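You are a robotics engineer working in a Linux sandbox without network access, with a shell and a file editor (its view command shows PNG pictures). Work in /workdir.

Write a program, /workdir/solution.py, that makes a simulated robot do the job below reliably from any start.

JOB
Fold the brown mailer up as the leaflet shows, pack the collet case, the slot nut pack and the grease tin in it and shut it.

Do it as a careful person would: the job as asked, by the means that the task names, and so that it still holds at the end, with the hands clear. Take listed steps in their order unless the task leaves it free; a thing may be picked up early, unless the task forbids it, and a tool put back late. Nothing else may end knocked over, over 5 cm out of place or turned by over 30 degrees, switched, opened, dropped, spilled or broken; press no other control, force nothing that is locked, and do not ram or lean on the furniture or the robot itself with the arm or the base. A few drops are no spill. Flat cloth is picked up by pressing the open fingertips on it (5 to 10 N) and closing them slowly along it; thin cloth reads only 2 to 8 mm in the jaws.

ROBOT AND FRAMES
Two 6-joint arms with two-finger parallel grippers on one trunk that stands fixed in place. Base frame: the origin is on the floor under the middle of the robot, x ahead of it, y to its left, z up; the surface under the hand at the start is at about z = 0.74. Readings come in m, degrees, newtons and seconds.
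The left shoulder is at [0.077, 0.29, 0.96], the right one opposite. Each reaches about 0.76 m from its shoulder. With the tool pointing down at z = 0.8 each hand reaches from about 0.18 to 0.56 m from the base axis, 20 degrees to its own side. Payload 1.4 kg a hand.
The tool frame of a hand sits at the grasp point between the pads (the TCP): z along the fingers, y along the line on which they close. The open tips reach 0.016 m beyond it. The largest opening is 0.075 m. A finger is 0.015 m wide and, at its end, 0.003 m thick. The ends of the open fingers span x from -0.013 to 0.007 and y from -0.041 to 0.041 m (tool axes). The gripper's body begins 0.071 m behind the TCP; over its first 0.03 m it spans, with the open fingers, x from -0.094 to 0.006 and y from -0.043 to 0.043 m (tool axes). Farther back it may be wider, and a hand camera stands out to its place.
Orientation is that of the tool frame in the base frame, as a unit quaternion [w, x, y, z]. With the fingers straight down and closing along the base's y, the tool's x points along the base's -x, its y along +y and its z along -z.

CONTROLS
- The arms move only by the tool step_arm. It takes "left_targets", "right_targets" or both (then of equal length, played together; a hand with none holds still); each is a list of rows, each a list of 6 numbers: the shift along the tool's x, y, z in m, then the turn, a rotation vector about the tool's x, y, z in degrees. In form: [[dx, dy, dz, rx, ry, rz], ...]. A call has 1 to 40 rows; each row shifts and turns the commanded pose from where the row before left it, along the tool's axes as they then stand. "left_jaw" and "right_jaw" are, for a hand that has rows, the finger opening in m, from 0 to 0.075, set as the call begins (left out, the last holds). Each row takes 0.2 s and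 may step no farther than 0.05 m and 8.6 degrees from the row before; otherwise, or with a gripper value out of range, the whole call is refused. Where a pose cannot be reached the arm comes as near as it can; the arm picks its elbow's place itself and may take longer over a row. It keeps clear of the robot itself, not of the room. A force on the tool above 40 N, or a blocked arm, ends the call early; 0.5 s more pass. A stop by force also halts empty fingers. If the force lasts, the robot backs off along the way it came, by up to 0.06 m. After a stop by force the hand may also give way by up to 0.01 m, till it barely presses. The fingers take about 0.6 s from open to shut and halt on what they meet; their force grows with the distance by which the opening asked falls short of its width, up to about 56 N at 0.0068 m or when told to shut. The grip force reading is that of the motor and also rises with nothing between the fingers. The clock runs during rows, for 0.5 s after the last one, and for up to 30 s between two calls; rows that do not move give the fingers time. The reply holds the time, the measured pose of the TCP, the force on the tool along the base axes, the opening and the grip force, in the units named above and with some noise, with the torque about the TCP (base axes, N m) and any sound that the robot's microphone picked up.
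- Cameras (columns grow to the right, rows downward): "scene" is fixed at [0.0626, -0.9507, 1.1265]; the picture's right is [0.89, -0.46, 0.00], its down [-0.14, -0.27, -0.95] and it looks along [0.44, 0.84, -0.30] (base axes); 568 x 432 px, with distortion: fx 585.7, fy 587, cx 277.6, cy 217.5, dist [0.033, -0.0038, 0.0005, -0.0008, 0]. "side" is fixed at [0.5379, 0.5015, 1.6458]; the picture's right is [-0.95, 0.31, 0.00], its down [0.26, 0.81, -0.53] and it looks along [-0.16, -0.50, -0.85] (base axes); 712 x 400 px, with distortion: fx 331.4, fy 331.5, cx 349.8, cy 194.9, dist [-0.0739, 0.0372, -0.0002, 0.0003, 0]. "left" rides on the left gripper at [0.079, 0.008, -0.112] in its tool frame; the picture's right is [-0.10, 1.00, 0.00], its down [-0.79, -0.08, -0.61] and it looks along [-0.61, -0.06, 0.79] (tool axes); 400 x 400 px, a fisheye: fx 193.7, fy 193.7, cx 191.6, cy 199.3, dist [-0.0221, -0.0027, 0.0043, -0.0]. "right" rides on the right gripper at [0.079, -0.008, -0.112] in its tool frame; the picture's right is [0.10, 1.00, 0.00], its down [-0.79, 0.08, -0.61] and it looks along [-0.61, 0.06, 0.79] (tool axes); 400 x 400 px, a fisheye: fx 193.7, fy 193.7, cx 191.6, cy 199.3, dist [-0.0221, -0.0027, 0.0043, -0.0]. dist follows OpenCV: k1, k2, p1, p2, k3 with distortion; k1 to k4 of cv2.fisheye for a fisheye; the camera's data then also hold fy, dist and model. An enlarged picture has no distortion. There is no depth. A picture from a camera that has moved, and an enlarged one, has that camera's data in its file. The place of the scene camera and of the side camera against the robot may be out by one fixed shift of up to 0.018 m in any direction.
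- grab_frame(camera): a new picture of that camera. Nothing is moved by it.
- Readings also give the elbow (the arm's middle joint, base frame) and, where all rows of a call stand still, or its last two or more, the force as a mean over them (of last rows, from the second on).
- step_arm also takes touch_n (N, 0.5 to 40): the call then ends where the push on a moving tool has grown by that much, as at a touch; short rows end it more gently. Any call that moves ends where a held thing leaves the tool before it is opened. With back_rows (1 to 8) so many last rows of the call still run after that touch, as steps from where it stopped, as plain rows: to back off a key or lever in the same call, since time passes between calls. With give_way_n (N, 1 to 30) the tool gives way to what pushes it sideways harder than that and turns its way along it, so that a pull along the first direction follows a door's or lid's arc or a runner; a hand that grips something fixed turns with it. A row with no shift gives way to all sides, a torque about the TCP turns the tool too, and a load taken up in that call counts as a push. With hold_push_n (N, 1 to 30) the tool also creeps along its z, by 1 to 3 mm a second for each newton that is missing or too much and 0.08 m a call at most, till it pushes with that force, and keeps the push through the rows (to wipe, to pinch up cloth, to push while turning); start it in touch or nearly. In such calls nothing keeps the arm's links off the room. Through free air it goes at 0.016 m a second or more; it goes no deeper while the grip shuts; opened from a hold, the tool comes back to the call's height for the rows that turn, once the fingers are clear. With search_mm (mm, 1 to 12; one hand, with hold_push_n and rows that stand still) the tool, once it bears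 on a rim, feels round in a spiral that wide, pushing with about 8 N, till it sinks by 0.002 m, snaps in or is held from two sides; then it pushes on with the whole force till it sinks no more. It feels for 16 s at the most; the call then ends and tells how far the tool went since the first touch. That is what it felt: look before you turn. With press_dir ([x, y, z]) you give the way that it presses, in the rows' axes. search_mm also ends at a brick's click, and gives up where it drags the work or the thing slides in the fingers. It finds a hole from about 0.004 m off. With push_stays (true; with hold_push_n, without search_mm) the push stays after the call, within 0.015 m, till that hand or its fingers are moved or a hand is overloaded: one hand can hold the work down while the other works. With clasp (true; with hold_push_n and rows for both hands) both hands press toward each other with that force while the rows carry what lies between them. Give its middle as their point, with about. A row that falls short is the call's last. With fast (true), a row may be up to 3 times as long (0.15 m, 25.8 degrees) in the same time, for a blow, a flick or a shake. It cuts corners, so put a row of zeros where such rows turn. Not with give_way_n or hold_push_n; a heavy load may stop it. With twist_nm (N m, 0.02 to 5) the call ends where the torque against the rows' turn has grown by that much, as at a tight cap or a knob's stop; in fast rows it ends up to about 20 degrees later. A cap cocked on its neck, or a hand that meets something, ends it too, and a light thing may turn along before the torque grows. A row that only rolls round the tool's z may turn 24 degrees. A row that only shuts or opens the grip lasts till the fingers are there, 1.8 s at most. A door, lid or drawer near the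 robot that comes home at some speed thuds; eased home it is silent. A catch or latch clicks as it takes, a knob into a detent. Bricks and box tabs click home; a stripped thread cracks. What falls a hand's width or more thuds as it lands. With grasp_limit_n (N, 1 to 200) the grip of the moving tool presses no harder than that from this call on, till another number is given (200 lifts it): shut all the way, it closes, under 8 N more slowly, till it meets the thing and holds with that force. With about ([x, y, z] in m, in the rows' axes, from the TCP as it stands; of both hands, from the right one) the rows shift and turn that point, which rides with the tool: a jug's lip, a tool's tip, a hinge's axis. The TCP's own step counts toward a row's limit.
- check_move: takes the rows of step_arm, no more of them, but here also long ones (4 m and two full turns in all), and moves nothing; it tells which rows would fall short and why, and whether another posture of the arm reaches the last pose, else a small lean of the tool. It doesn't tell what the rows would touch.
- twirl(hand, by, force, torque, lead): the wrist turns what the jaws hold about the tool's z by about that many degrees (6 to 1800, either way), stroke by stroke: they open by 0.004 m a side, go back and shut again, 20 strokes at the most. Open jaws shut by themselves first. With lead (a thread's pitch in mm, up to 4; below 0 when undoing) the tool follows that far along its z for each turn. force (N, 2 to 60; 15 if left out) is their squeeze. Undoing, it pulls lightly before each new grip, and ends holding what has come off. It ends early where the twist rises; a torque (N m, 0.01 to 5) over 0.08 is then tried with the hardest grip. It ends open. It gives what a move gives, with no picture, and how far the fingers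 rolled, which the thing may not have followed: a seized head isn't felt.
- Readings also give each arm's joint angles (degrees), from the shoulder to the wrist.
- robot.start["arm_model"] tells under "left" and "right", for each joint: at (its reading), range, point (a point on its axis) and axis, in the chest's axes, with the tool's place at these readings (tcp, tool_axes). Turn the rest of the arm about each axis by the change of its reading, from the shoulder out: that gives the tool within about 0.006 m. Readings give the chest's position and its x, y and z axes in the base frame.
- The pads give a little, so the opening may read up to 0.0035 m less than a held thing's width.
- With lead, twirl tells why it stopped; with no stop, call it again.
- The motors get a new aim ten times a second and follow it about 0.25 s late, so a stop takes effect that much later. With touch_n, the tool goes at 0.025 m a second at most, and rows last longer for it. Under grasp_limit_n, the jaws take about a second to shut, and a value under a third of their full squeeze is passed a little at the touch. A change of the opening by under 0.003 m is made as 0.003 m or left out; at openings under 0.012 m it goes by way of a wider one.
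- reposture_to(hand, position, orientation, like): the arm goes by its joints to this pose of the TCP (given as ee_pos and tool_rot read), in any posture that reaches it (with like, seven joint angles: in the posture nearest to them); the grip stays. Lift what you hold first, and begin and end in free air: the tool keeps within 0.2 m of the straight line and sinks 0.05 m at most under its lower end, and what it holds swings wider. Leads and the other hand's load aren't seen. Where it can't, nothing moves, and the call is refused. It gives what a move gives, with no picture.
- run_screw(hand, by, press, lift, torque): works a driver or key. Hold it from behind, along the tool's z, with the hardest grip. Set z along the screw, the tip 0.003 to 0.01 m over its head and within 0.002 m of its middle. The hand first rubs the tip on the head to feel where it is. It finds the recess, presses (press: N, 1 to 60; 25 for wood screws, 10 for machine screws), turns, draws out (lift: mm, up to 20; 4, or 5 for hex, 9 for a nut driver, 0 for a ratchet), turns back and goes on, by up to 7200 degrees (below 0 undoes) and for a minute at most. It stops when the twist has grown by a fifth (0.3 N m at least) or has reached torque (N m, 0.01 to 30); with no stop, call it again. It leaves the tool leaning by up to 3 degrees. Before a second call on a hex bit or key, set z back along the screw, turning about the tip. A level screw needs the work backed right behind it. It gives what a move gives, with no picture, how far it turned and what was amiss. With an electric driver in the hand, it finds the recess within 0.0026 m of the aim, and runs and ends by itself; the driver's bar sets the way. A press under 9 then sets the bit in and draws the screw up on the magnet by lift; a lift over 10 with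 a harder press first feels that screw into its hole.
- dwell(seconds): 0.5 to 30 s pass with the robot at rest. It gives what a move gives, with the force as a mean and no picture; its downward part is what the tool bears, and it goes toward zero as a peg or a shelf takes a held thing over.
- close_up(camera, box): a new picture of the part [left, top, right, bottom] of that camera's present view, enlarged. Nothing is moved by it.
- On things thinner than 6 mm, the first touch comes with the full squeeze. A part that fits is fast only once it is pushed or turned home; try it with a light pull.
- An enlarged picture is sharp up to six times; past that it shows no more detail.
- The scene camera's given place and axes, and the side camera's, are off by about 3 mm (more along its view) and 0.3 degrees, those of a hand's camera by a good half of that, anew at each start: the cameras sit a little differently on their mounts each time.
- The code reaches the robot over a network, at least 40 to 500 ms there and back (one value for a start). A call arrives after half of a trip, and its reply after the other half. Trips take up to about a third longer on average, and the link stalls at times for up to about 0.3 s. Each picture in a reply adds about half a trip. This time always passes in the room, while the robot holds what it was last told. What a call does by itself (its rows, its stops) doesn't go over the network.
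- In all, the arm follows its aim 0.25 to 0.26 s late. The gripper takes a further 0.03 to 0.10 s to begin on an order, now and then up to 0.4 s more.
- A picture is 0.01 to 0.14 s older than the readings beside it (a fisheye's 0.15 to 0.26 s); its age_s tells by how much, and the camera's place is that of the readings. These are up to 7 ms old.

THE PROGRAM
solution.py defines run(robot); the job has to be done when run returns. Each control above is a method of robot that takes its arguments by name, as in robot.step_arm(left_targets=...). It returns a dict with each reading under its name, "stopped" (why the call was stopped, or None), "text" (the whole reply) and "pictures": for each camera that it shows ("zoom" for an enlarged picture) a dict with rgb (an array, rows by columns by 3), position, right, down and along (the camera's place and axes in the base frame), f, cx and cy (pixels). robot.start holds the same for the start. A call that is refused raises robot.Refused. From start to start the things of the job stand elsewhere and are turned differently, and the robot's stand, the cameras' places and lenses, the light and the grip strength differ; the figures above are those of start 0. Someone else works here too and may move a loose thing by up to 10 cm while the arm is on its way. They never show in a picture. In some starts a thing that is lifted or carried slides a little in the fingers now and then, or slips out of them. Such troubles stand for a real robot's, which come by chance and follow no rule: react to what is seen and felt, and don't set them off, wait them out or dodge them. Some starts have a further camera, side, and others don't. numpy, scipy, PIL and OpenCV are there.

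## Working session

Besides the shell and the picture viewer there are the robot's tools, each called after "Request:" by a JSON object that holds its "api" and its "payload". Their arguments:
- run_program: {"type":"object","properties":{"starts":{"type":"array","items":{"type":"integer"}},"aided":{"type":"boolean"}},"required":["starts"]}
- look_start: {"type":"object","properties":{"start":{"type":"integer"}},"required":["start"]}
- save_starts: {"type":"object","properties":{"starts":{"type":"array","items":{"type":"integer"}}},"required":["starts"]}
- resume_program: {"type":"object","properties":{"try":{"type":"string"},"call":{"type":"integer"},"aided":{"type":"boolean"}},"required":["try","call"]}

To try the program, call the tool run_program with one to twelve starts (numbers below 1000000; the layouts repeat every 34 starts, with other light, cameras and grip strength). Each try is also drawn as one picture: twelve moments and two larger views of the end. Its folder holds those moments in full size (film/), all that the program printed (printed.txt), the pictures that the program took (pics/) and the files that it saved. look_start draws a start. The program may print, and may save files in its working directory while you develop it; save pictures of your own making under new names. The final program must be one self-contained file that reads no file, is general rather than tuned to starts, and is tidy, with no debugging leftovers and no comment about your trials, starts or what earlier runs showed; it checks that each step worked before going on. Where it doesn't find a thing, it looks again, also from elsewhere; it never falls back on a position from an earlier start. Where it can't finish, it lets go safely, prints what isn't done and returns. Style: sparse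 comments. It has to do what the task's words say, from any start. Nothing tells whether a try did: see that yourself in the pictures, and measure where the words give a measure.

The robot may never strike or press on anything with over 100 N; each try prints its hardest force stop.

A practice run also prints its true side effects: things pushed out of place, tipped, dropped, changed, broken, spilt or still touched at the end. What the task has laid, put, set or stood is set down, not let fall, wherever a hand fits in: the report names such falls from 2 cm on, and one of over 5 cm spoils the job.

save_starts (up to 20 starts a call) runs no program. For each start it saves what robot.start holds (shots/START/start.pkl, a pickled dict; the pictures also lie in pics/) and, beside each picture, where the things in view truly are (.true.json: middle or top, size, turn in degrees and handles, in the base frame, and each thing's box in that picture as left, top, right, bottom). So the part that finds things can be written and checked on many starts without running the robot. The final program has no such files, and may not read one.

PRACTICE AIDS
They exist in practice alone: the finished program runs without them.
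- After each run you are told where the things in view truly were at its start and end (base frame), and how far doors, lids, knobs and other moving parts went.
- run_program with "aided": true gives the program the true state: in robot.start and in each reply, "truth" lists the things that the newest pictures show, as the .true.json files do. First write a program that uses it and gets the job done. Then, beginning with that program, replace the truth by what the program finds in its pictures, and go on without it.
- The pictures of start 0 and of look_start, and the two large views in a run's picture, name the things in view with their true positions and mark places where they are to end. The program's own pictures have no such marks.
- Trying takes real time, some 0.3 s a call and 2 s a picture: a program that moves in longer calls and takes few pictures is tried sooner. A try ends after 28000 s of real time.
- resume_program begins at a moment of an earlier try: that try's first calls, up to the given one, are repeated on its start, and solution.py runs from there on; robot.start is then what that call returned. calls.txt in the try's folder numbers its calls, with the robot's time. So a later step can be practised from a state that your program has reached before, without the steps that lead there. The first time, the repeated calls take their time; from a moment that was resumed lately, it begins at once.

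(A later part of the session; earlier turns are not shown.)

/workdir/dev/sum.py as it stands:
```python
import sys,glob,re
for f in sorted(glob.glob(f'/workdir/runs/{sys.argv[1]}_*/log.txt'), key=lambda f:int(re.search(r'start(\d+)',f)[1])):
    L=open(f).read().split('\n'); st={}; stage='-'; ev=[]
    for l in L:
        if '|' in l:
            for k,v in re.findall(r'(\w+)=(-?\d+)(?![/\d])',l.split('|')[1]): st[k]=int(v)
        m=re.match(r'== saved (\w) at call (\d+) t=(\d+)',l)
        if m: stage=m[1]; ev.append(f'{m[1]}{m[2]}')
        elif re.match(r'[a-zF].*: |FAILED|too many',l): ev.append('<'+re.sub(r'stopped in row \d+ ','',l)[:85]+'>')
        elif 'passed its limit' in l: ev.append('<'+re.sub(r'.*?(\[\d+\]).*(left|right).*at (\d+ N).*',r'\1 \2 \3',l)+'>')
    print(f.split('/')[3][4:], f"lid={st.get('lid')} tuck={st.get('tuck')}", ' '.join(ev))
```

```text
truly, parts that move: brown mailer left lid wing turns from 90 (shut) to 0 (open) degrees: 0 at the start, -6.3 to 92.3 on the way, 88.8 at the end; brown mailer left front ear turns from 90 (shut) to 0 (open) degrees: -0 at the start, -5.5 to 138.9 on the way, 89.5 at the end; brown mailer lid turns from 90 (shut) to 0 (open) degrees: -0 at the start, -1 to 91.1 on the way, 91.1 at the end; brown mailer left back ear turns from 90 (shut) to 0 (open) degrees: 0 at the start, -4.7 to 132.3 on the way, 89.5 at the end; brown mailer left wall top turns from 90 (shut) to 0 (open) degrees: -0 at the start, -0.2 to 98.7 on the way, 80.4 at the end; brown mailer left inner wall turns from 90 (shut) to 0 (open) degrees: -0 at the start, -0.1 to 111.3 on the way, 98.7 at the end; brown mailer tuck flap turns from 90 (shut) to 0 (open) degrees: -0 at the start, -0 to 119.6 on the way, 88.4 at the end; brown mailer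 left outer wall turns from 90 (shut) to 0 (open) degrees: -0 at the start, -0.3 to 90.7 on the way, 89.5 at the end
[422] off | 403,39 y-87.9 t0 
[425] seen [392.6  30.4 -89.5] err [-10.4  -8.6  -1.8] lid=91/83 topR=73/79 innerR=106/100
== saved z at call 425 t=870

start 186: the program ran to its end; ended at 995 s after 483 calls; force stops 1, the hardest at 40 N; side effects: none; picture: runs/138_start186/film.png
truly, at the start (base frame, m): brown mailer middle [0.466, 0.046, 0.741], turned -156.0 degrees; collet case middle [0.487, -0.252, 0.75], turned -88.0 degrees; brown mailer inside top [0.468, 0.043, 0.743], turned -156.0 degrees; slot nut pack middle [0.407, -0.246, 0.751], turned 85.0 degrees; grease tin middle [0.347, 0.173, 0.749], turned 97.0 degrees; brown mailer right inner wall middle [0.302, -0.026, 0.741], turned to 0.0 degrees (shut 90.0, open 0.0); brown mailer right back ear middle [0.395, -0.072, 0.741], turned to 0.0 degrees (shut 90.0, open 0.0); brown mailer right wall top middle [0.329, -0.014, 0.741], turned to 0.0 degrees (shut 90.0, open 0.0); brown mailer right lid wing middle [0.439, -0.141, 0.741], turned to 0.0 degrees (shut 90.0, open 0.0); brown mailer right front ear middle [0.33, 0.073, 0.741], turned to -0.0 degrees (shut 90.0, open 0.0); brown mailer right outer wall middle [0.356, -0.002, 0.741], turned to -0.0 degrees (shut 90.0, open 0.0); brown mailer front wall middle [0.434, 0.12, 0.741], turned to 0.0 degrees (shut 90.0, open 0.0); brown mailer back wall middle [0.499, -0.027, 0.741], turned to -0.0 degrees (shut 90.0, open 0.0); brown mailer lid middle [0.531, -0.099, 0.741], turned to -0.0 degrees (shut 90.0, open 0.0); brown mailer tuck flap middle [0.561, -0.168, 0.741], turned to -0.0 degrees (shut 90.0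, open 0.0); brown mailer left front ear middle [0.538, 0.165, 0.741], turned to -0.0 degrees (shut 90.0, open 0.0)
truly, at the end (base frame, m): brown mailer middle [0.401, 0.033, 0.741], turned -90.0 degrees; collet case middle [0.403, -0.02, 0.753], turned -179.0 degrees; brown mailer inside top [0.405, 0.033, 0.743], turned -90.0 degrees; slot nut pack middle [0.396, 0.09, 0.754], turned -5.0 degrees; grease tin middle [0.389, 0.036, 0.752], turned 102.0 degrees; brown mailer left wall top middle [0.402, 0.123, 0.795], turned to 80.5 degrees (shut 90.0, open 0.0); brown mailer right wall top middle [0.401, -0.058, 0.795], turned to 74.4 degrees (shut 90.0, open 0.0); brown mailer left back ear middle [0.432, 0.123, 0.766], turned to 89.5 degrees (shut 90.0, open 0.0); brown mailer right back ear middle [0.431, -0.058, 0.766], turned to 89.5 degrees (shut 90.0, open 0.0); brown mailer left outer wall middle [0.402, 0.126, 0.768], turned to 89.5 degrees (shut 90.0, open 0.0); brown mailer right outer wall middle [0.401, -0.061, 0.768], turned to 89.7 degrees (shut 90.0, open 0.0); brown mailer left lid wing middle [0.402, 0.115, 0.773], turned to 88.8 degrees (shut 90.0, open 0.0); brown mailer left inner wall middle [0.402, 0.119, 0.77], turned to 98.6 degrees (shut 90.0, open 0.0); brown mailer right inner wall middle [0.401, -0.054, 0.77], turned to 104.6 degrees (shut 90.0, open 0.0); brown mailer right lid wing middle [0.401, -0.05, 0.773], turned to 88.8 degrees (shut 90.0, open 0.0); brown mailer left front ear middle [0.371, 0.123, 0.767], turned to 89.5 degrees (shut 90.0, open 0.0)
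truly, parts that move: brown mailer right inner wall turns from 90 (shut) to 0 (open) degrees: 0 at the start, 0 to 110.3 on the way, 104.6 at the end; brown mailer right back ear turns from 90 (shut) to 0 (open) degrees: 0 at the start, -1.1 to 136 on the way, 89.5 at the end; brown mailer right wall top turns from 90 (shut) to 0 (open) degrees: 0 at the start, 0 to 79.5 on the way, 74.4 at the end; brown mailer right lid wing turns from 90 (shut) to 0 (open) degrees: 0 at the start, 0 to 90.5 on the way, 88.8 at the end; brown mailer right front ear turns from 90 (shut) to 0 (open) degrees: -0 at the start, -9.9 to 142.9 on the way, 89.5 at the end; brown mailer right outer wall turns from 90 (shut) to 0 (open) degrees: -0 at the start, -0 to 90.5 on the way, 89.7 at the end; brown mailer front wall turns from 90 (shut) to 0 (open) degrees: 0 at the start, -0.1 to 139.5 on the way, 89.1 at the end; brown mailer back wall turns from 90 (shut) to 0 (open) degrees: -0 at the start, -0 to 91.5 on the way, 91.4 at the end
[480] off | 401,33 y-90.5 t0 
[483] seen [395.8  36.  -90.4] err [-5.2  3.  -0.1] lid=91/83 topL=80/77 topR=74/81 innerR=105/99
== saved z at call 483 t=995
```

```bash
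cd /workdir; python3 dev/sum.py 138; python3 dev/lock.py 138; grep -h "leant" runs/138_*/log.txt | head
```

```text
start170 lid=91 tuck=88 s40 <bringing the mailer into place: a finger slips off the edge> a99 f127 b170 e216 w322 <picking up the grease tin: the grease tin is not in the hand> p406 z455
start173 lid=91 tuck=88 s42 a98 f123 b156 e202 w309 p380 z429
start174 lid=91 tuck=88 s40 a92 f119 b155 e246 w427 p509 z556
start178 lid=91 tuck=88 s36 <bringing the mailer into place: a finger slips off the edge> <bringing the mailer into place: a finger slips off the edge> <bringing the mailer into place: a finger slips off the edge> <bringing the mailer into place: a finger slips off the edge> <bringing the mailer into place: a pose is out of reach> a176 <[193] right 40 N> <raising the front wall: (right hand): the force on the tool passed its limit at 40 N > f204 <[223] left 40 N> <raising the back wall: (left hand): the force on the tool passed its limit at 40 N (t> b269 e385 w535 p601 z647
start179 lid=91 tuck=88 s40 a82 f108 <raising the back wall: the finger slips off the edge> <raising the back wall: the finger slips off the edge> b175 e220 w348 <carrying the collet case: (right hand): the held thing left the tool; the commanded p> <carrying the slot nut pack: (right hand): the held thing left the tool; the commanded> p452 z497
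start180 lid=90 tuck=89 s40 a112 f139 b172 e217 w369 p435 z484
start181 lid=91 tuck=88 s44 <bringing the mailer into place: a finger slips off the edge> <bringing the mailer into place: a finger slips off the edge> a126 f153 b187 e268 w387 p455 z502
start182 lid=91 tuck=88 s42 a75 f99 b131 e198 w355 <picking up the grease tin: (left hand): the held thing left the tool; the commanded p> p436 z481
start183 lid=91 tuck=88 s42 <bringing the mailer into place: a finger slips off the edge> a121 f146 b180 e247 w387 p452 z502
start184 lid=91 tuck=88 s44 a87 f114 b151 e196 w330 p399 z449
start185 lid=91 tuck=88 s38 a87 f113 b144 e189 w312 p376 z425
start186 lid=91 tuck=88 s44 a113 <[132] right 40 N> <raising the front wall: (right hand): the force on the tool passed its limit at 40 N > f143 b175 e221 w365 p434 z483
170 [F84 B81 e85,83,84,79] |S w15.9.....KK. F88B88 |H w19.5.....KK. F88B88
173 [F83 B81 e87,80,83,78] |S w15.0.....KK. F88B88 |H w18.2.....KK. F88B88
174 [F84 B81 e84,79,86,82] |S w16.1...... w10.9..... w10.5.....(s) w15.8...... w11.2....KK. F88B88 |H w20.1...... w13.0....KK. F88B88
178 [F84 B80 e84,80,90,80] |S w16.0...... w11.0....KK. F88B88 |H(s) w20.4.(s).....KK F88B88
179 [F83 B80 e83,78,86,78] |S w15.0......(s) w10.8....KK. F88B88 |H w20.0...... w13.0....KK. F88B88
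180 [F83 B81 e83,81,84,79] |S w15.0......(s) w11.5..... w11.8..... w16.0...... w11.8..... w11.5.KK. F88B88 |H w20.0....KK. F88B88
181 [F84 B80 e82,79,82,80] |S w14.5......(s) w11.0....KK. F88B88 |H w19.0.....KK. F88B88
182 [F84 B80 e85,78,86,80] |S w15.8...... w10.8..... w10.6....KK. F88B88 |H w20.2......KK(s) F88B88
183 [F83 B81 e83,80,85,83] |S w15.2...... w10.9...KK. F88B88 |H w18.7...... w10.5.KK. F88B88
184 [F83 B80 e86,81,86,78] |S w14.7...... w10.5....KK. F88B88 |H w19.2.....KK. F88B88
185 [F83 B81 e84,80,82,78] |S w15.2...... w10.8....KK. F88B88 |H w19.8...... w13.2....KK. F88B88
186 [F84 B80 e85,80,83,77] |S w16.1...... w10.8....KK. F88B88 |H w19.8...... w13.1....KK. F88B88
```

View /workdir/runs/138_start178/film.png

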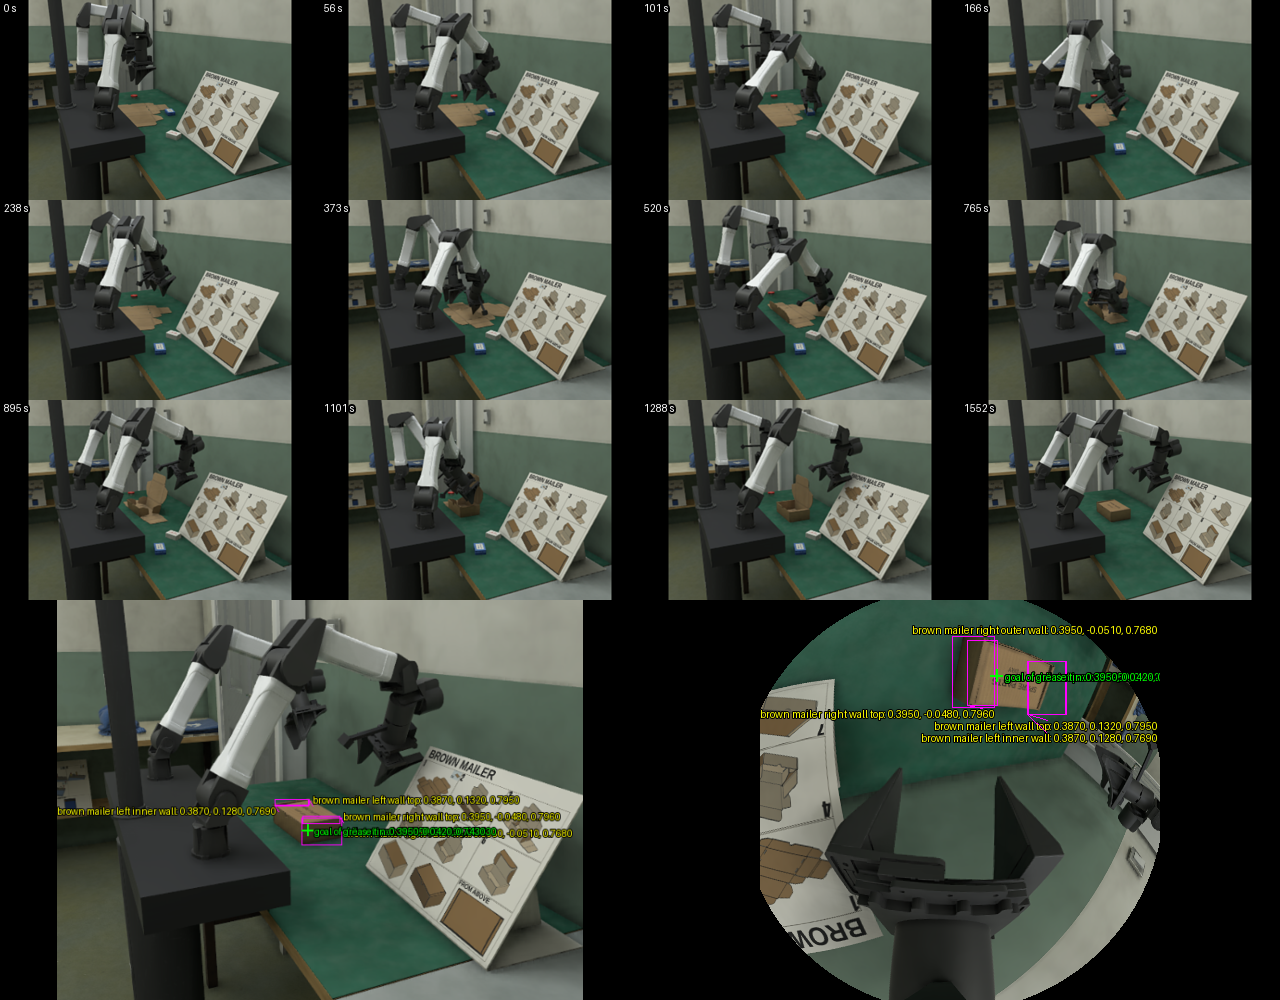

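```bash
cd /workdir; sed -n '/^class Bench/,/^class Thing/p' src/d_vision.py; ls runs/138_start178; head -70 runs/138_start178/log.txt | cut -c1-200
```

```text
class Bench:
    """The table's edges, the wall behind it, and the leaflet that leans back on its stand."""
    SHEET = A([(193 * up, y, 265 * up) for up in np.linspace(0, 1, 33) for y in np.linspace(-420, 0, 42)])

    def __init__(self, views):
        mat = plan_view(views, [view.mat for view in views]) > .3 + .1 * len(views)
        x, y, _ = GRID[cv2.morphologyEx(mat.astype('u1'), cv2.MORPH_OPEN, np.ones((5, 5))) > 0].T
        if len(x) < 2000:
            raise Trouble('the table is not in sight')
        self.near, self.wall = np.percentile(x, (.3, 99.7))
        self.right, self.left = np.percentile(y, (.1, 99.8))
        paper = [view.colours['white'] + .4 * view.card - view.green for view in views]

        def score(place):
            sheet, normal, total = self.SHEET @ Rz(place[2]).T + (*place[:2], 0), Rz(place[2]) @ (-.81, 0, .59), 0
            for view, image in zip(views, paper):
                rays = sheet - view.eye
                total += view.sample(image, view.pixels(sheet)) @ (abs(rays @ normal) / (np.linalg.norm(rays, axis=1) + 30) ** 3)
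            return total

        first = max(((self.wall - depth, y, 0) for depth in (280, 220) for y in range(-450, 100, 60)), key=score)
        place = climb(score, first, (24, 24, 8))[0]
        self.corner, self.axes = A([*place[:2], 0]), Rz(place[2])

    def off_leaflet(self, points):
        depth, along, z = np.moveaxis((points - self.corner) @ self.axes, -1, 0)
        outside = A([(.73 * z - depth) * .81, abs(along + 210) - 210, z - 270])
        return np.linalg.norm(np.maximum(outside, 0), axis=0) + np.minimum(outside.max(0), 0)

    def room(self, points):
        """Distance of each point from the leaflet, the wall, and the door frame past the table's left end."""
        depth, short = self.wall - points[..., 0], self.left + 45 - points[..., 1]
        door = np.hypot(np.maximum(depth - 120, 0), np.maximum(short, 0))
        return np.minimum.reduce([self.off_leaflet(points), depth, door])

    def on_table(self, points, margin=0):
        x, y = points[..., 0], points[..., 1]
        return (x > self.near + margin) & (x < self.wall - margin) & (y < self.left - margin) & (y > self.right + margin)


class Thing:
calls.txt
film
film.png
log.txt
pics
printed.txt
solution.py
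state_a.pkl
state_b.pkl
state_e.pkl
state_f.pkl
state_p.pkl
state_s.pkl
state_w.pkl
state_z.pkl
[36] good [1, 1, 1, 1, 1, 1, 1, 1, 1, 1, 1, 1, 1, 1, 1, 1, 1, 1, 1] | 318,165 y170.9 t0 
[36] seen [323.8 163.1 170.8] err [ 5.8 -1.9 -0.1] 
stations [376.  70. -90.] [374.  124.5 -90. ] [392.   33.6 -90. ]
== saved s at call 36 t=80
[39] collet [487.   19.5] err [ 5.  -2.5] -2
[49] collet [ 257.  -348.5] err [ 2.  -0.5] -0
[52] seen [324.3 163.5 170.8] err [ 6.3 -1.5 -0.1] 
[56] span -46 z 0.1 10.4 | 314,164 y170.6 t0 
bringing the mailer into place: a finger slips off the edge
[67] seen [319.9 161.7 170.2] err [ 5.9 -2.3 -0.4] 
[71] span -6 z -0.1 1.2 | 314,170 y171.4 t0 
[72] span -68 z 0.3 19.7 | 302,173 y166.9 t0 
bringing the mailer into place: a finger slips off the edge
[83] seen [306.9 171.5 166.6] err [ 5.9 -1.5 -0.3] 
[87] span -7 z -0.3 1.2 | 292,184 y163.0 t0 
[88] span -57 z -0.0 14.7 | 289,172 y162.5 t0 
bringing the mailer into place: a finger slips off the edge
[99] seen [295.  170.  161.9] err [ 6.  -2.  -0.3] 
[103] span -19 z -0.0 1.2 | 261,169 y167.7 t0 
[104] span -21 z 0.4 2.8 | 278,153 y171.3 t0 beL=2
bringing the mailer into place: a finger slips off the edge
[117] seen [314.7 121.3 166.1] err [ 5.7 -1.7 -0.4] 
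[121] span -4 z 0.2 0.6 | 309,123 y166.5 t0 
[122] span -6 z -0.1 0.8 | 312,125 y170.5 t0 
[129] drag [[-50, -107], [-40, 257]] [3, 14] [314.7 121.3 166.1] -> [331.6 112.6 211.6] | 323,116 y-150.0 t0 
[132] seen [ 329.4  114.6 -150.8] err [ 6.4 -1.4 -0.8] 
[136] span -9 z 0.4 0.6 | 326,122 y-149.0 t0 
[137] span -12 z 0.6 0.2 | 327,114 y-143.9 t0 
[147] drag [[-140, 76], [126, 171]] [14, 26] [ 329.4  114.6 -150.8] -> [376.  70. -90.] | 374,69 y-88.1 t0 
[151] seen [379.6  65.9 -88.5] err [ 5.6 -3.1 -0.4] 
  [153] text: right hand short: row 10 (row 10: the arm would meet the robot's body; short by 0.025 m and 3.0 degrees)
bringing the mailer into place: a pose is out of reach
[160] seen [379.5  66.3 -88.4] err [ 5.5 -2.7 -0.3] 
[163] grease [412.  388.5] err [ 7.  -1.5] 0
[173] grease [420.  468.5] err [ 8.  -1.5] 0
[176] seen [379.1  66.8 -88.4] err [ 5.1 -2.2 -0.4] 
== saved a at call 176 t=358
[179] hold -30 15 14 at [-34  14  -1] F [  0   0 -18] w0.0 | 374,69 y-88.1 t0 
[183] prised 23 r48/50 at [-134  -78   19] F [4 0 0] w75.0 | 374,69 y-88.1 t0 feL=22
[184] prised 38 r48/50 at [-128  -78   30] F [ 3  2 -1] w75.0 | 374,69 y-88.1 t0 feL=37
[185] let go | 374,69 y-88.1 t0 feL=14
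[189] shut at [-107  -80   14] F [ 2 -1  0] w2.0 | 374,69 y-88.1 t0 feL=37
[190] over at [-112  -40   13] F [ 1  4 -5] w2.2 | 376,69 y-87.8 t0 front=139 feL=-4 beL=1 feR=-9 beR=1
[192] back at [-113  -53   18] F [-1 -2  4] w2.0 | 376,69 y-87.8 t0 front=85 feL=-0 feR=-1
  [193] stopped: stopped in row 1 (right hand): the force on the tool passed its limit at 40 N (the readings are from after the
raising the front wall: stopped in row 1 (right hand): the force on the tool passed its limit at 40 N (the readings are from after the stop); the commanded pose is now the measured one
[204] seen [380.7  66.1 -88.3] err [ 5.7 -2.9 -0.2] 
== saved f at call 204 t=446
[208] hold -45 162 12 at [-49 159  -1] F [  0   1 -13] w0.0 | 375,69 y-88.1 t0 wingR=1
[213] prised 13 r41/44 at [-122  165    9] F [7 0 1] w75.0 | 375,69 y-88.1 t0 wingL=11
[214] prised 26 r42/44 at [-119  165   18] F [ 6 -1  0] w75.0 | 375,69 y-88.1 t0 wingL=23
[215] prised 37 r42/44 at [-115  165   26] F [ 7  0 -2] w75.0 | 375,69 y-88.1 t0 wingL=34
[216] let go | 375,69 y-88.1 t0 wingL=13
  [223] stopped: stopped in row 5 (left hand): the force on the tool passed its limit at 40 N (the readings are from after the 
raising the back wall: stopped in row 5 (left hand): the force on the tool passed its limit at 40 N (the readings are from after the stop); the commanded pose is now the measured one
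[234] seen [380.6  64.8 -88.3] err [ 5.6 -4.2 -0.2] 
[238] hold -45 162 12 at [-47 160  -1] F [  2   0 -14] w0.0 | 375,69 y-88.1 t0 
[243] prised 26 r38/44 at [-116  166   17] F [6 1 0] w75.0 | 375,69 y-88.1 t0 wingL=36
[244] prised 44 r37/44 at [-108  165   26] F [ 5  0 -1] w75.0 | 375,69 y-88.1 t0 wingL=52
[245] let go | 375,69 y-88.1 t0 wingL=24
[253] shut at [-101  159   14] F [1 0 0] w2.0 | 375,69 y-88.1 t0 wingL=34
[258] hold -50 0 14 at [-53  -2   0] F [  1   1 -16] w0.0 | 375,68 y-88.1 t0 front=83
[259] up at [-104   59  104] F [ 2 -2  0] w2.0 | 376,68 y-88.3 t2 back=83 lid=6 wingL=6 beR=-1 outerR=3
[262] over at [-96 -43  64] F [-1  2 -3] w2.0 | 355,55 y-82.6 t0 back=136 lid=7 feL=3 beL=-2 wingL=-8
[266] out | 377,56 y-84.0 t0 back=79 lid=2 wingL=-0 outerR=1
[269] seen [382.3  55.2 -84.4] err [ 5.3 -0.8 -0.3] tuck=0/-3
== saved b at call 269 t=606
[273] span -5 z 0.4 0.6 | 377,64 y-83.8 t0 
[274] span -7 z 0.4 0.8 | 375,78 y-85.2 t0 
[277] drag [[-204, 0], [204, 0]] (3, 3) [382.3  55.2 -84.4] -> [374.  124.5 -90. ] | 369,125 y-89.8 t0 
```

```bash
cd /workdir; cat src/f_move.py
```

```text
# ---------------------------------------------------------------- making room and bringing the mailer round
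DIP = 26
BITE = 11
# Places on the flat mailer's edge that a fingertip can push, with the edge's outward direction.
EDGES = [(s * u, v, 90 - s * (90 - normal)) for s in (1, -1) for u, v, normal in (
    (204.2, 0, 0), (140, 76, 0), (140, -76, 0), (125.8, 171, 0), (128, 95.5, 60), (128, -95.5, -60), (104, 196.7, 70),
    (50, -106.6, -90), (40, 257.3, 90))]
# Where the fingers come low while folding.
LANES = [(s * u, v) for s in (1, -1) for u, v in ((235, -25), (235, 35), (170, -75), (170, 60), (160, 170), (0, 260), (110, 260))]


def clasps():
    """Pairs of edge places that face each other, with the direction from the first to the second and the edges' own."""
    for *a, out_a in EDGES:
        for *b, out_b in EDGES:
            way = np.degrees(np.arctan2(b[1] - a[1], b[0] - a[0]))
            skews = wrap(A([out_a + 180, out_b]) - way)
            if abs(skews).max() < 24 and a != b:
                yield A([(*a, 0), (*b, 0)]), way, skews


def distance_to(states, spots):
    """For each cell of the table, how far it is from the mailer in these states and from fingers at these spots."""
    free = np.ones(GRID.shape[:2], 'u1')
    for state in states:
        for outline in np.split(rims(state)[0], CUTS):
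            cv2.fillPoly(free, [cells(outline)[:, ::-1].copy()], 0)
    for spot in spots:
        cv2.circle(free, cells(spot)[::-1].tolist(), 35 // CELL, 0, -1)
    return cv2.distanceTransform(free, cv2.DIST_L2, 5) * CELL


class Station:
    """Where the mailer may lie for a step: ranges of x and y, and spheres round it (u, v, z, radius) that must clear the room."""

    def __init__(self, bench, xs, ys, outposts, wish):
        self.bench, self.outposts = bench, A(outposts, float)
        self.xs, self.ys = np.maximum(xs, bench.near + 85), np.minimum(ys, bench.left - 250)
        places = [A([x, y, -90]) for x in np.linspace(*self.xs, 5) for y in np.linspace(*self.ys, 12)]
        self.goal = max(places, key=lambda place: self.room(place) - np.linalg.norm((place[:2] - wish[:2]) * (.3, .06)))

    def room(self, state):
        centres = self.outposts[:, :3] @ Rz(state[2]).T + (*state[:2], 0)
        return min((self.bench.room(centres) - self.outposts[:, 3]).min(), 22)

    def suits(self, state):
        x, y, yaw = state[:3]
        return (self.xs[0] - 5 < x < self.xs[1] + 9 and self.ys[0] - 18 < y < self.ys[1] + 10 and abs(yaw + 90) < 4.5
                and self.room(state) > self.room(self.goal) - 9)


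class Mover(Job):
    def find(self, thing, arm=None):
        """Make sure where a thing lies: from where the arm stands, else in the last views, else by looking around."""
        def seen(views):
            return thing.refine(views, allowed, thing.place) or thing.refine(views, allowed, thing.search(views, allowed))

        allowed = self.bench.on_table(GRID) & (self.bench.off_leaflet(GRID) > 5)
        if seen([self.look(arm)] if arm else self.views):
            return
        targets = [(x, y, 0) for y in (-250, 300, 0, -450) for x in (400, 520)]
        for target in targets if thing.place is None else [thing.place, *targets]:
            hand = self.left if target[1] > self.centre[1] else self.right
            poses = [self.sight(hand, target, *sight) for sight in SIGHTS]
            pose = max(poses, key=lambda pose: min(self.ease(hand, pose, floor=60), 25))
            if self.ease(hand, pose, floor=60) > 10:
                self.travel({self.other(hand): self.rest(self.other(hand))})
                self.travel({hand: pose}, rest=2)
                if seen([self.look(hand)]):
                    return
        raise Trouble(f'the {thing.name} is not to be found')

    def grasp(self, thing, place, heading, dip, height=0, push=0):
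        """Jaws across a thing, the camera toward `heading`; the tool point is the middle of its underside."""
        R = askew(heading - 90, 0, heading, dip)
        at = TIP + R.T @ Rz(heading) @ A([(-15 - thing.berth[1]) * dip / DIP, 0, BITE - thing.size[2]])
        return Pose(place + UP * height, R, at, -push * UP)

    def grasp_ease(self, arm, thing, place, heading, dip):
        others = [other for other in self.things if other is not thing and other.place is not None]
        low = self.ease(arm, self.grasp(thing, place, heading, dip), jaw=thing.size[1] + 22, things=others)
        return low if low < 0 else min(low, self.ease(arm, self.grasp(thing, place, heading, dip, 60)))

    def best_grasp(self, thing, dips):
        """The arm, heading and dip that take a thing most freely, and how freely."""
        headings = range(60, 301, 20) if thing.round else (thing.yaw % 360, (thing.yaw + 180) % 360)
        options = [(arm, heading, dip) for arm in self.arms for heading in headings for dip in dips]
        ease, _, best = max((min(self.grasp_ease(arm, thing, thing.place, heading, dip), 22) - abs(dip - DIP) / 12 - abs(heading - 180) / 90
                             + arm.side * (thing.place[1] - 30) / 80, -k, (arm, heading, dip)) for k, (arm, heading, dip) in enumerate(options))
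        return best, self.grasp_ease(best[0], thing, thing.place, *best[1:])

    def holds(self, arm, thing):
        return thing.size[1] - 2.7 < arm.width < thing.size[1] + 3

    def carry(self, arm, thing, *waypoints, **options):
        if self.holds(arm, thing):
            self.rig.move(arm, *waypoints, **options)
        if not self.holds(arm, thing):
            raise Trouble(f'the {thing.name} is not in the hand')

    def pick_up(self, thing, dips, height):
        """Look at a thing from close by, take it and lift it; returns arm, heading and dip, or None if no grasp is free."""
        least = 3
        for _ in range(8):
            (arm, heading, dip), ease = self.best_grasp(thing, dips)
            if ease < least:
                return None
            place, yaw = thing.place, thing.yaw
            self.travel({self.other(arm): self.rest(self.other(arm))})
            with suppress(Trouble):
                self.travel({arm: self.grasp(thing, place, heading, dip, 60)}, {arm: thing.size[1] + 22}, rest=2)
            self.find(thing, arm)
            turn = 0 if thing.round else wrap(2 * (thing.yaw - yaw)) / 2
            if np.linalg.norm(thing.place - place) > 15 or abs(turn) > 15:
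                continue
            place, heading = thing.place, heading + turn
            try:
                self.rig.move(arm, self.grasp(thing, place, heading, dip, 28), speed=60, rest=0)
                self.rig.settle(arm)
                self.rig.move(arm, self.grasp(thing, place, heading, dip), speed=30)
                self.rig.grip(arm, thing.size[1] - 4.5, 5)
                self.carry(arm, thing, self.grasp(thing, place, heading, dip, height), speed=60)
                return arm, heading, dip
            except Trouble as trouble:
                print(f'picking up the {thing.name}: {trouble}')
                if 'reach' in str(trouble):
                    least = min(ease + 4, 22)
            if self.holds(arm, thing):
                self.put_down(arm, thing, dip)
            else:
                self.back_off()
            self.find(thing, arm)
        raise Trouble(f'the {thing.name} cannot be picked up')

    def put_down(self, arm, thing, dip):
        """Lower a thing to the table where it is, if the hand still has it, and lift the hand."""
        at, (p, R) = self.grasp(thing, UP, 0, dip).at, arm.pose(arm.goal)
        thing.place, thing.yaw = (p + R @ at) * (1, 1, 0), np.degrees(np.arctan2(R[1, 0], R[0, 0]))
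        if self.holds(arm, thing):
            low = Pose(thing.place, R, at)
            with suppress(Trouble):
                self.rig.move(arm, low, Pose(thing.place, R, at, -3 * UP), speed=25)
            self.rig.move(arm, low, jaw=thing.size[1] + 16, rest=3)
        self.rig.move(arm, Pose(thing.place + UP * 60, R, at), speed=60, rest=2)

    def park(self, thing, now, later):
        """Set a thing down where it is out of the way now and, if it can be, later as well."""
        held = self.pick_up(thing, (DIP, 38, 12, 0, -15, -25), 40)
        if not held:
            raise Trouble(f'the {thing.name} is out of reach')
        arm, heading, dip = held
        start, apart = thing.place, np.full(now.shape, 130.)
        for other in self.things:
            if other is not thing and other.place is not None:
                apart = np.minimum(apart, np.linalg.norm(GRID - other.place, axis=2))
        merit = np.minimum(later, 75) + apart / 3 - np.linalg.norm(GRID - start, axis=2) / 25 + np.minimum(self.bench.room(GRID), 130) / 6
        merit[(now < thing.radius + 18) | (apart < 85) | ~self.bench.on_table(GRID, thing.radius + 15)] = -np.inf
        spots, merit = GRID[::4, ::4].reshape(-1, 3), merit[::4, ::4].ravel()
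        order = np.argsort(-merit)[:np.isfinite(merit).sum()]
        choices = ((spot, turn, bow) for spot in spots[order] for turn in (180, 180 - 35 * arm.side, 180 - 70 * arm.side, 180 + 35 * arm.side)
                   if min(self.grasp_ease(arm, thing, spot, turn, d) for d in (dip, DIP)) > 14 for bow in (0, 50, 100))
        for spot, turn, bow in choices:
            way = [self.grasp(thing, start + (spot - start) * s - ALONG * bow * sin(180 * s ** .6), heading + (turn - heading) * s, dip, 40)
                   for s in np.linspace(0, 1, 10)[1:]]
            if min(self.ease(arm, pose, jaw=thing.size[1]) for pose in way) > 2 and self.bench.room(A([pose.place for pose in way])).min() > thing.radius:
                break
        else:
            spot, turn, way = start, heading, [self.grasp(thing, start, heading, dip, 40)]
        with suppress(Trouble):
            self.carry(arm, thing, *way, self.grasp(thing, spot, turn, dip, 12), speed=90, rest=0)
        self.put_down(arm, thing, dip)
        self.find(thing, arm)
        if spot is start:
            raise Trouble(f'there is no room to put the {thing.name} aside')

    def clear(self, now, later):
        """Move aside whatever lies in the area needed now; True if anything had to be moved."""
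        moved = False
        for _ in range(8):
            blocking = [thing for thing in self.things if now[tuple(cells(thing.place))] < thing.radius + 6]
            if not blocking:
                return moved
            self.park(max(blocking, key=lambda thing: self.best_grasp(thing, (DIP, 12))[1]), now, later)
            moved = True
        raise Trouble('the things cannot be got out of the way')

    def span(self):
        """Jaw opening for sliding the mailer: narrower once the lid stands, to keep the hands off its wings."""
        return 44 if self.angles['back'] > 30 else 75

    def pad(self, arm, clasp, state, dip, gap=0, height=0, down=0., squeeze=0., pull=NO_FORCE):
        """The outer finger's pad against the flat mailer's edge."""
        (spots, way, skews), axes, k = clasp, Rz(state[2]), self.arms.index(arm)
        R = Rz(skews[k]) @ askew(way + 90 + 90 * arm.side, np.degrees(9.2 / self.span()), way - 90, dip)
        inward = arm.side * unit(spots[1] - spots[0])
        place = (*state[:2], height) + axes @ (spots[k] - inward * gap) - ALONG * max(height - 10, 0) / 3
        return Pose(place, axes @ R, fingertip(R, -inward, self.span()), axes @ inward * squeeze + pull - down * UP)

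    def stroke(self, clasp, path):
        """How far along a path this clasp can take the mailer, and each hand's dip."""
        def reach(arm, dip):
            for k, state in enumerate(path):
                pose = self.pad(arm, clasp, state, dip, 8)
                if abs(wrap(state[2] + clasp[1] + 90)) > 48 or not self.bench.on_table(pose.place, 12) or self.ease(arm, pose) < 9:
                    return k
            return len(path)

        best = [max((reach(arm, dip), -dip) for dip in (3, 14, 26)) for arm in self.arms]
        return min(best)[0] - 1, [-dip for _, dip in best]

    def routes(self, goal):
        """Ways to the goal on which the mailer clears the leaflet and the wall, the shortest first."""
        def middle(state):
            return A([*(state[:2] + (Rz(state[2]) @ MIDDLE)[:2]), state[2]])

        def room(path):
            return min(self.bench.room(outline @ Rz(yaw).T + (x, y, 0)).min() for x, y, yaw in path)

        outline, start, end = rims(flat(0, 0, 0))[0][::4], middle(self.state), middle(goal)
        end[2] = start[2] + wrap(end[2] - start[2])
        turns = [start[:2], end[:2], *((x, end[1] + y) for x in np.minimum((400, 440), self.bench.wall - 238) for y in (-40, 0, 40, 80, 120))]
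        ways = [[start, end], *([start, (*turn, start[2]), (*turn, end[2]), end] for turn in turns)]
        ways += [[start, (*turn, (start[2] + end[2]) / 2), end] for turn in turns[2:]]
        paths = []
        for way in map(A, ways):
            path = [start]
            for a, b in zip(way, way[1:]):
                path += list(np.linspace(a, b, 1 + int(np.ceil(np.linalg.norm((b - a) / (25, 25, 7)))))[1:])
            paths.append(A([(*(point[:2] - (Rz(point[2]) @ MIDDLE)[:2]), point[2]) for point in path]))
        least = min(room(paths[0][[0, -1]]) - 2, 10)
        return sorted((path for path in paths if room(path) > least), key=len)

    def plan(self, goal):
        """The strokes that bring the mailer to its goal: each a clasp, the dips and a path."""
        plans = []
        for path in self.routes(goal):
            strokes = []
            while len(path) > 1:
                _, (steps, dips), clasp = max(((found[0] - abs(clasp[2]).max() / 10 - 5 * self.slips.count(clasp[0].tolist()) + 3 * (found[0] == len(path) - 1), found, clasp) for clasp in clasps()
                                               for found in [self.stroke(clasp, path)]), key=lambda choice: (choice[1][0] > 0, choice[0]))
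                if steps < 1:
                    break
                strokes.append((clasp, dips, path[:steps + 1]))
                path = path[steps:]
            else:
                plans.append(strokes)
                if len(strokes) == 1 or len(plans) == 3:
                    break
        if not plans:
            raise Trouble('the mailer cannot be brought within reach')
        return min(plans, key=len)

    def drag(self, clasp, dips, path):
        """Clasp the flat mailer between two finger pads and slide it along a path."""
        def hands(state, *how, pulls=(NO_FORCE, NO_FORCE)):
            return {arm: self.pad(arm, clasp, state, dip, *how, pull=pull) for arm, dip, pull in zip(self.arms, dips, pulls)}

        def through(*stages, **options):
            return self.rig.lines({arm: [stage[arm] for stage in stages] for arm in self.arms}, **options)

        here, end = path[0], path[-1]
        self.travel(hands(here, 9, 45), {arm: self.span() for arm in self.arms})
        through(hands(here, 9, 10), rest=0)
        through(hands(here, 9, 0), hands(here, 9, 0, 3), speed=25)
        through(hands(here, 0, 0, 3, 2), hands(here, 0, 0, 2, 6), speed=25)
        for k, (a, b) in enumerate(zip(path, path[1:])):
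            tips = [arm.point(pose.at) for arm, pose in hands(a).items()]
            tell(self, f'span {np.linalg.norm(tips[1] - tips[0]) - np.linalg.norm(clasp[0][1] - clasp[0][0]):.0f} z {tips[0][2]:.1f} {tips[1][2]:.1f}') if k < 2 else 0
            if np.linalg.norm(tips[1] - tips[0]) < np.linalg.norm(clasp[0][1] - clasp[0][0]) - 32:
                raise Trouble('a finger slips off the edge')
            steps = (*(b - a)[:2], 0) + clasp[0] @ (Rz(b[2]) - Rz(a[2])).T
            through(hands(b, 0, 0, 1, 6, pulls=[.8 * step / (np.linalg.norm(step) + 2) for step in steps]), speed=60, rest=0)
            self.locate(np.r_[b, self.state[3:]])
        through(hands(end, 0, 0, .8, 5), hands(end, 0, 2, 0, 1), hands(end, 10, 4), hands(end, 14, 45), speed=50)

    def choose_stations(self):
        """Where the mailer is to lie while its long walls are raised, for its ears and sides, and for packing."""
        first = Station(self.bench, (376, 388), (20, 75), ((126, 202, 86, 22), (235, 60, 20, 10), (140, 105, 0, 5), (77, 257, 0, 0)), (384, 35))
        second = Station(self.bench, (362, 386), (20, 135), ((274, 85, 58, 22), (335, 22, 42, 22), (356, 35, 179, 52), (374, 15, 171, 52)), first.goal)
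        third = Station(self.bench, (390, 394), (20, 70), ((228, 23, 72, 22), (283, 73, 176, 26), (308, 23, 212, 52)), (392, 35))
        self.stations = first, second, third

    def square_up(self, station):
        """Slide the mailer, one or both long walls raised, by the ends of its flat sides."""
        def slide():
            count = 2 + int(np.linalg.norm((self.state[:3] - station.goal) / (25, 25, 7)))
            self.drag((A([(-204.2, 0, 0), (204.2, 0, 0)]), 0, (0, 0)), (3, 3), np.linspace(self.state[:3], station.goal, count))

        if all(abs(self.angles['outer' + end]) + abs(self.angles['top' + end] + self.angles['inner' + end]) < 7 for end in 'LR'):
            self.attempt('squaring the mailer up', slide, {wall: (self.angles[wall], 4) for wall in ('back', 'front')},
                         lambda: station.suits(self.state), 2, needed=False)

    def make_way(self):
        """Put aside what is in the way, or else slide the mailer on by one stroke; True once all is in place."""
        goal, second = (station.goal for station in self.stations[:2])
        lanes = [(x, y, 0) + Rz(yaw) @ (u, v, 0) for x, y, yaw in (goal, second) for u, v in LANES]
        for thing in self.things:
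            self.find(thing)
        if self.stations[0].suits(self.state):
            self.work_area = distance_to([self.state, flat(*second)], lanes)
            return not self.clear(self.work_area, self.work_area)
        strokes = self.plan(goal)
        areas = [([flat(*state) for state in path], [self.pad(arm, clasp, state, 0, 8).place for state in path for arm in self.arms])
                 for clasp, _, path in strokes]
        later = distance_to(sum((area[0] for area in areas), [flat(*second)]), sum((area[1] for area in areas), lanes))
        if not self.clear(distance_to(*areas[0]), later):
            self.aimed = strokes[0]
            self.drag(*strokes[0])

    def arrange(self):
        """Bring the mailer before the robot with its lid away from it, and put the things out of the way."""
        self.choose_stations()
        troubles = 0
        for _ in range(24):
            self.aimed = None
            try:
                if self.make_way():
                    return
            except Trouble as trouble:
                print(f'bringing the mailer into place: {trouble}')
                self.back_off()
                troubles += 1
                if troubles > 8:
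                    break
            self.inspect()
            if self.aimed and (abs(wrap(self.state[:3] - self.aimed[2][-1])) > (20, 20, 8)).any():
                self.slips.append(self.aimed[0][0].tolist())
        raise Trouble('the mailer cannot be brought into place')
```

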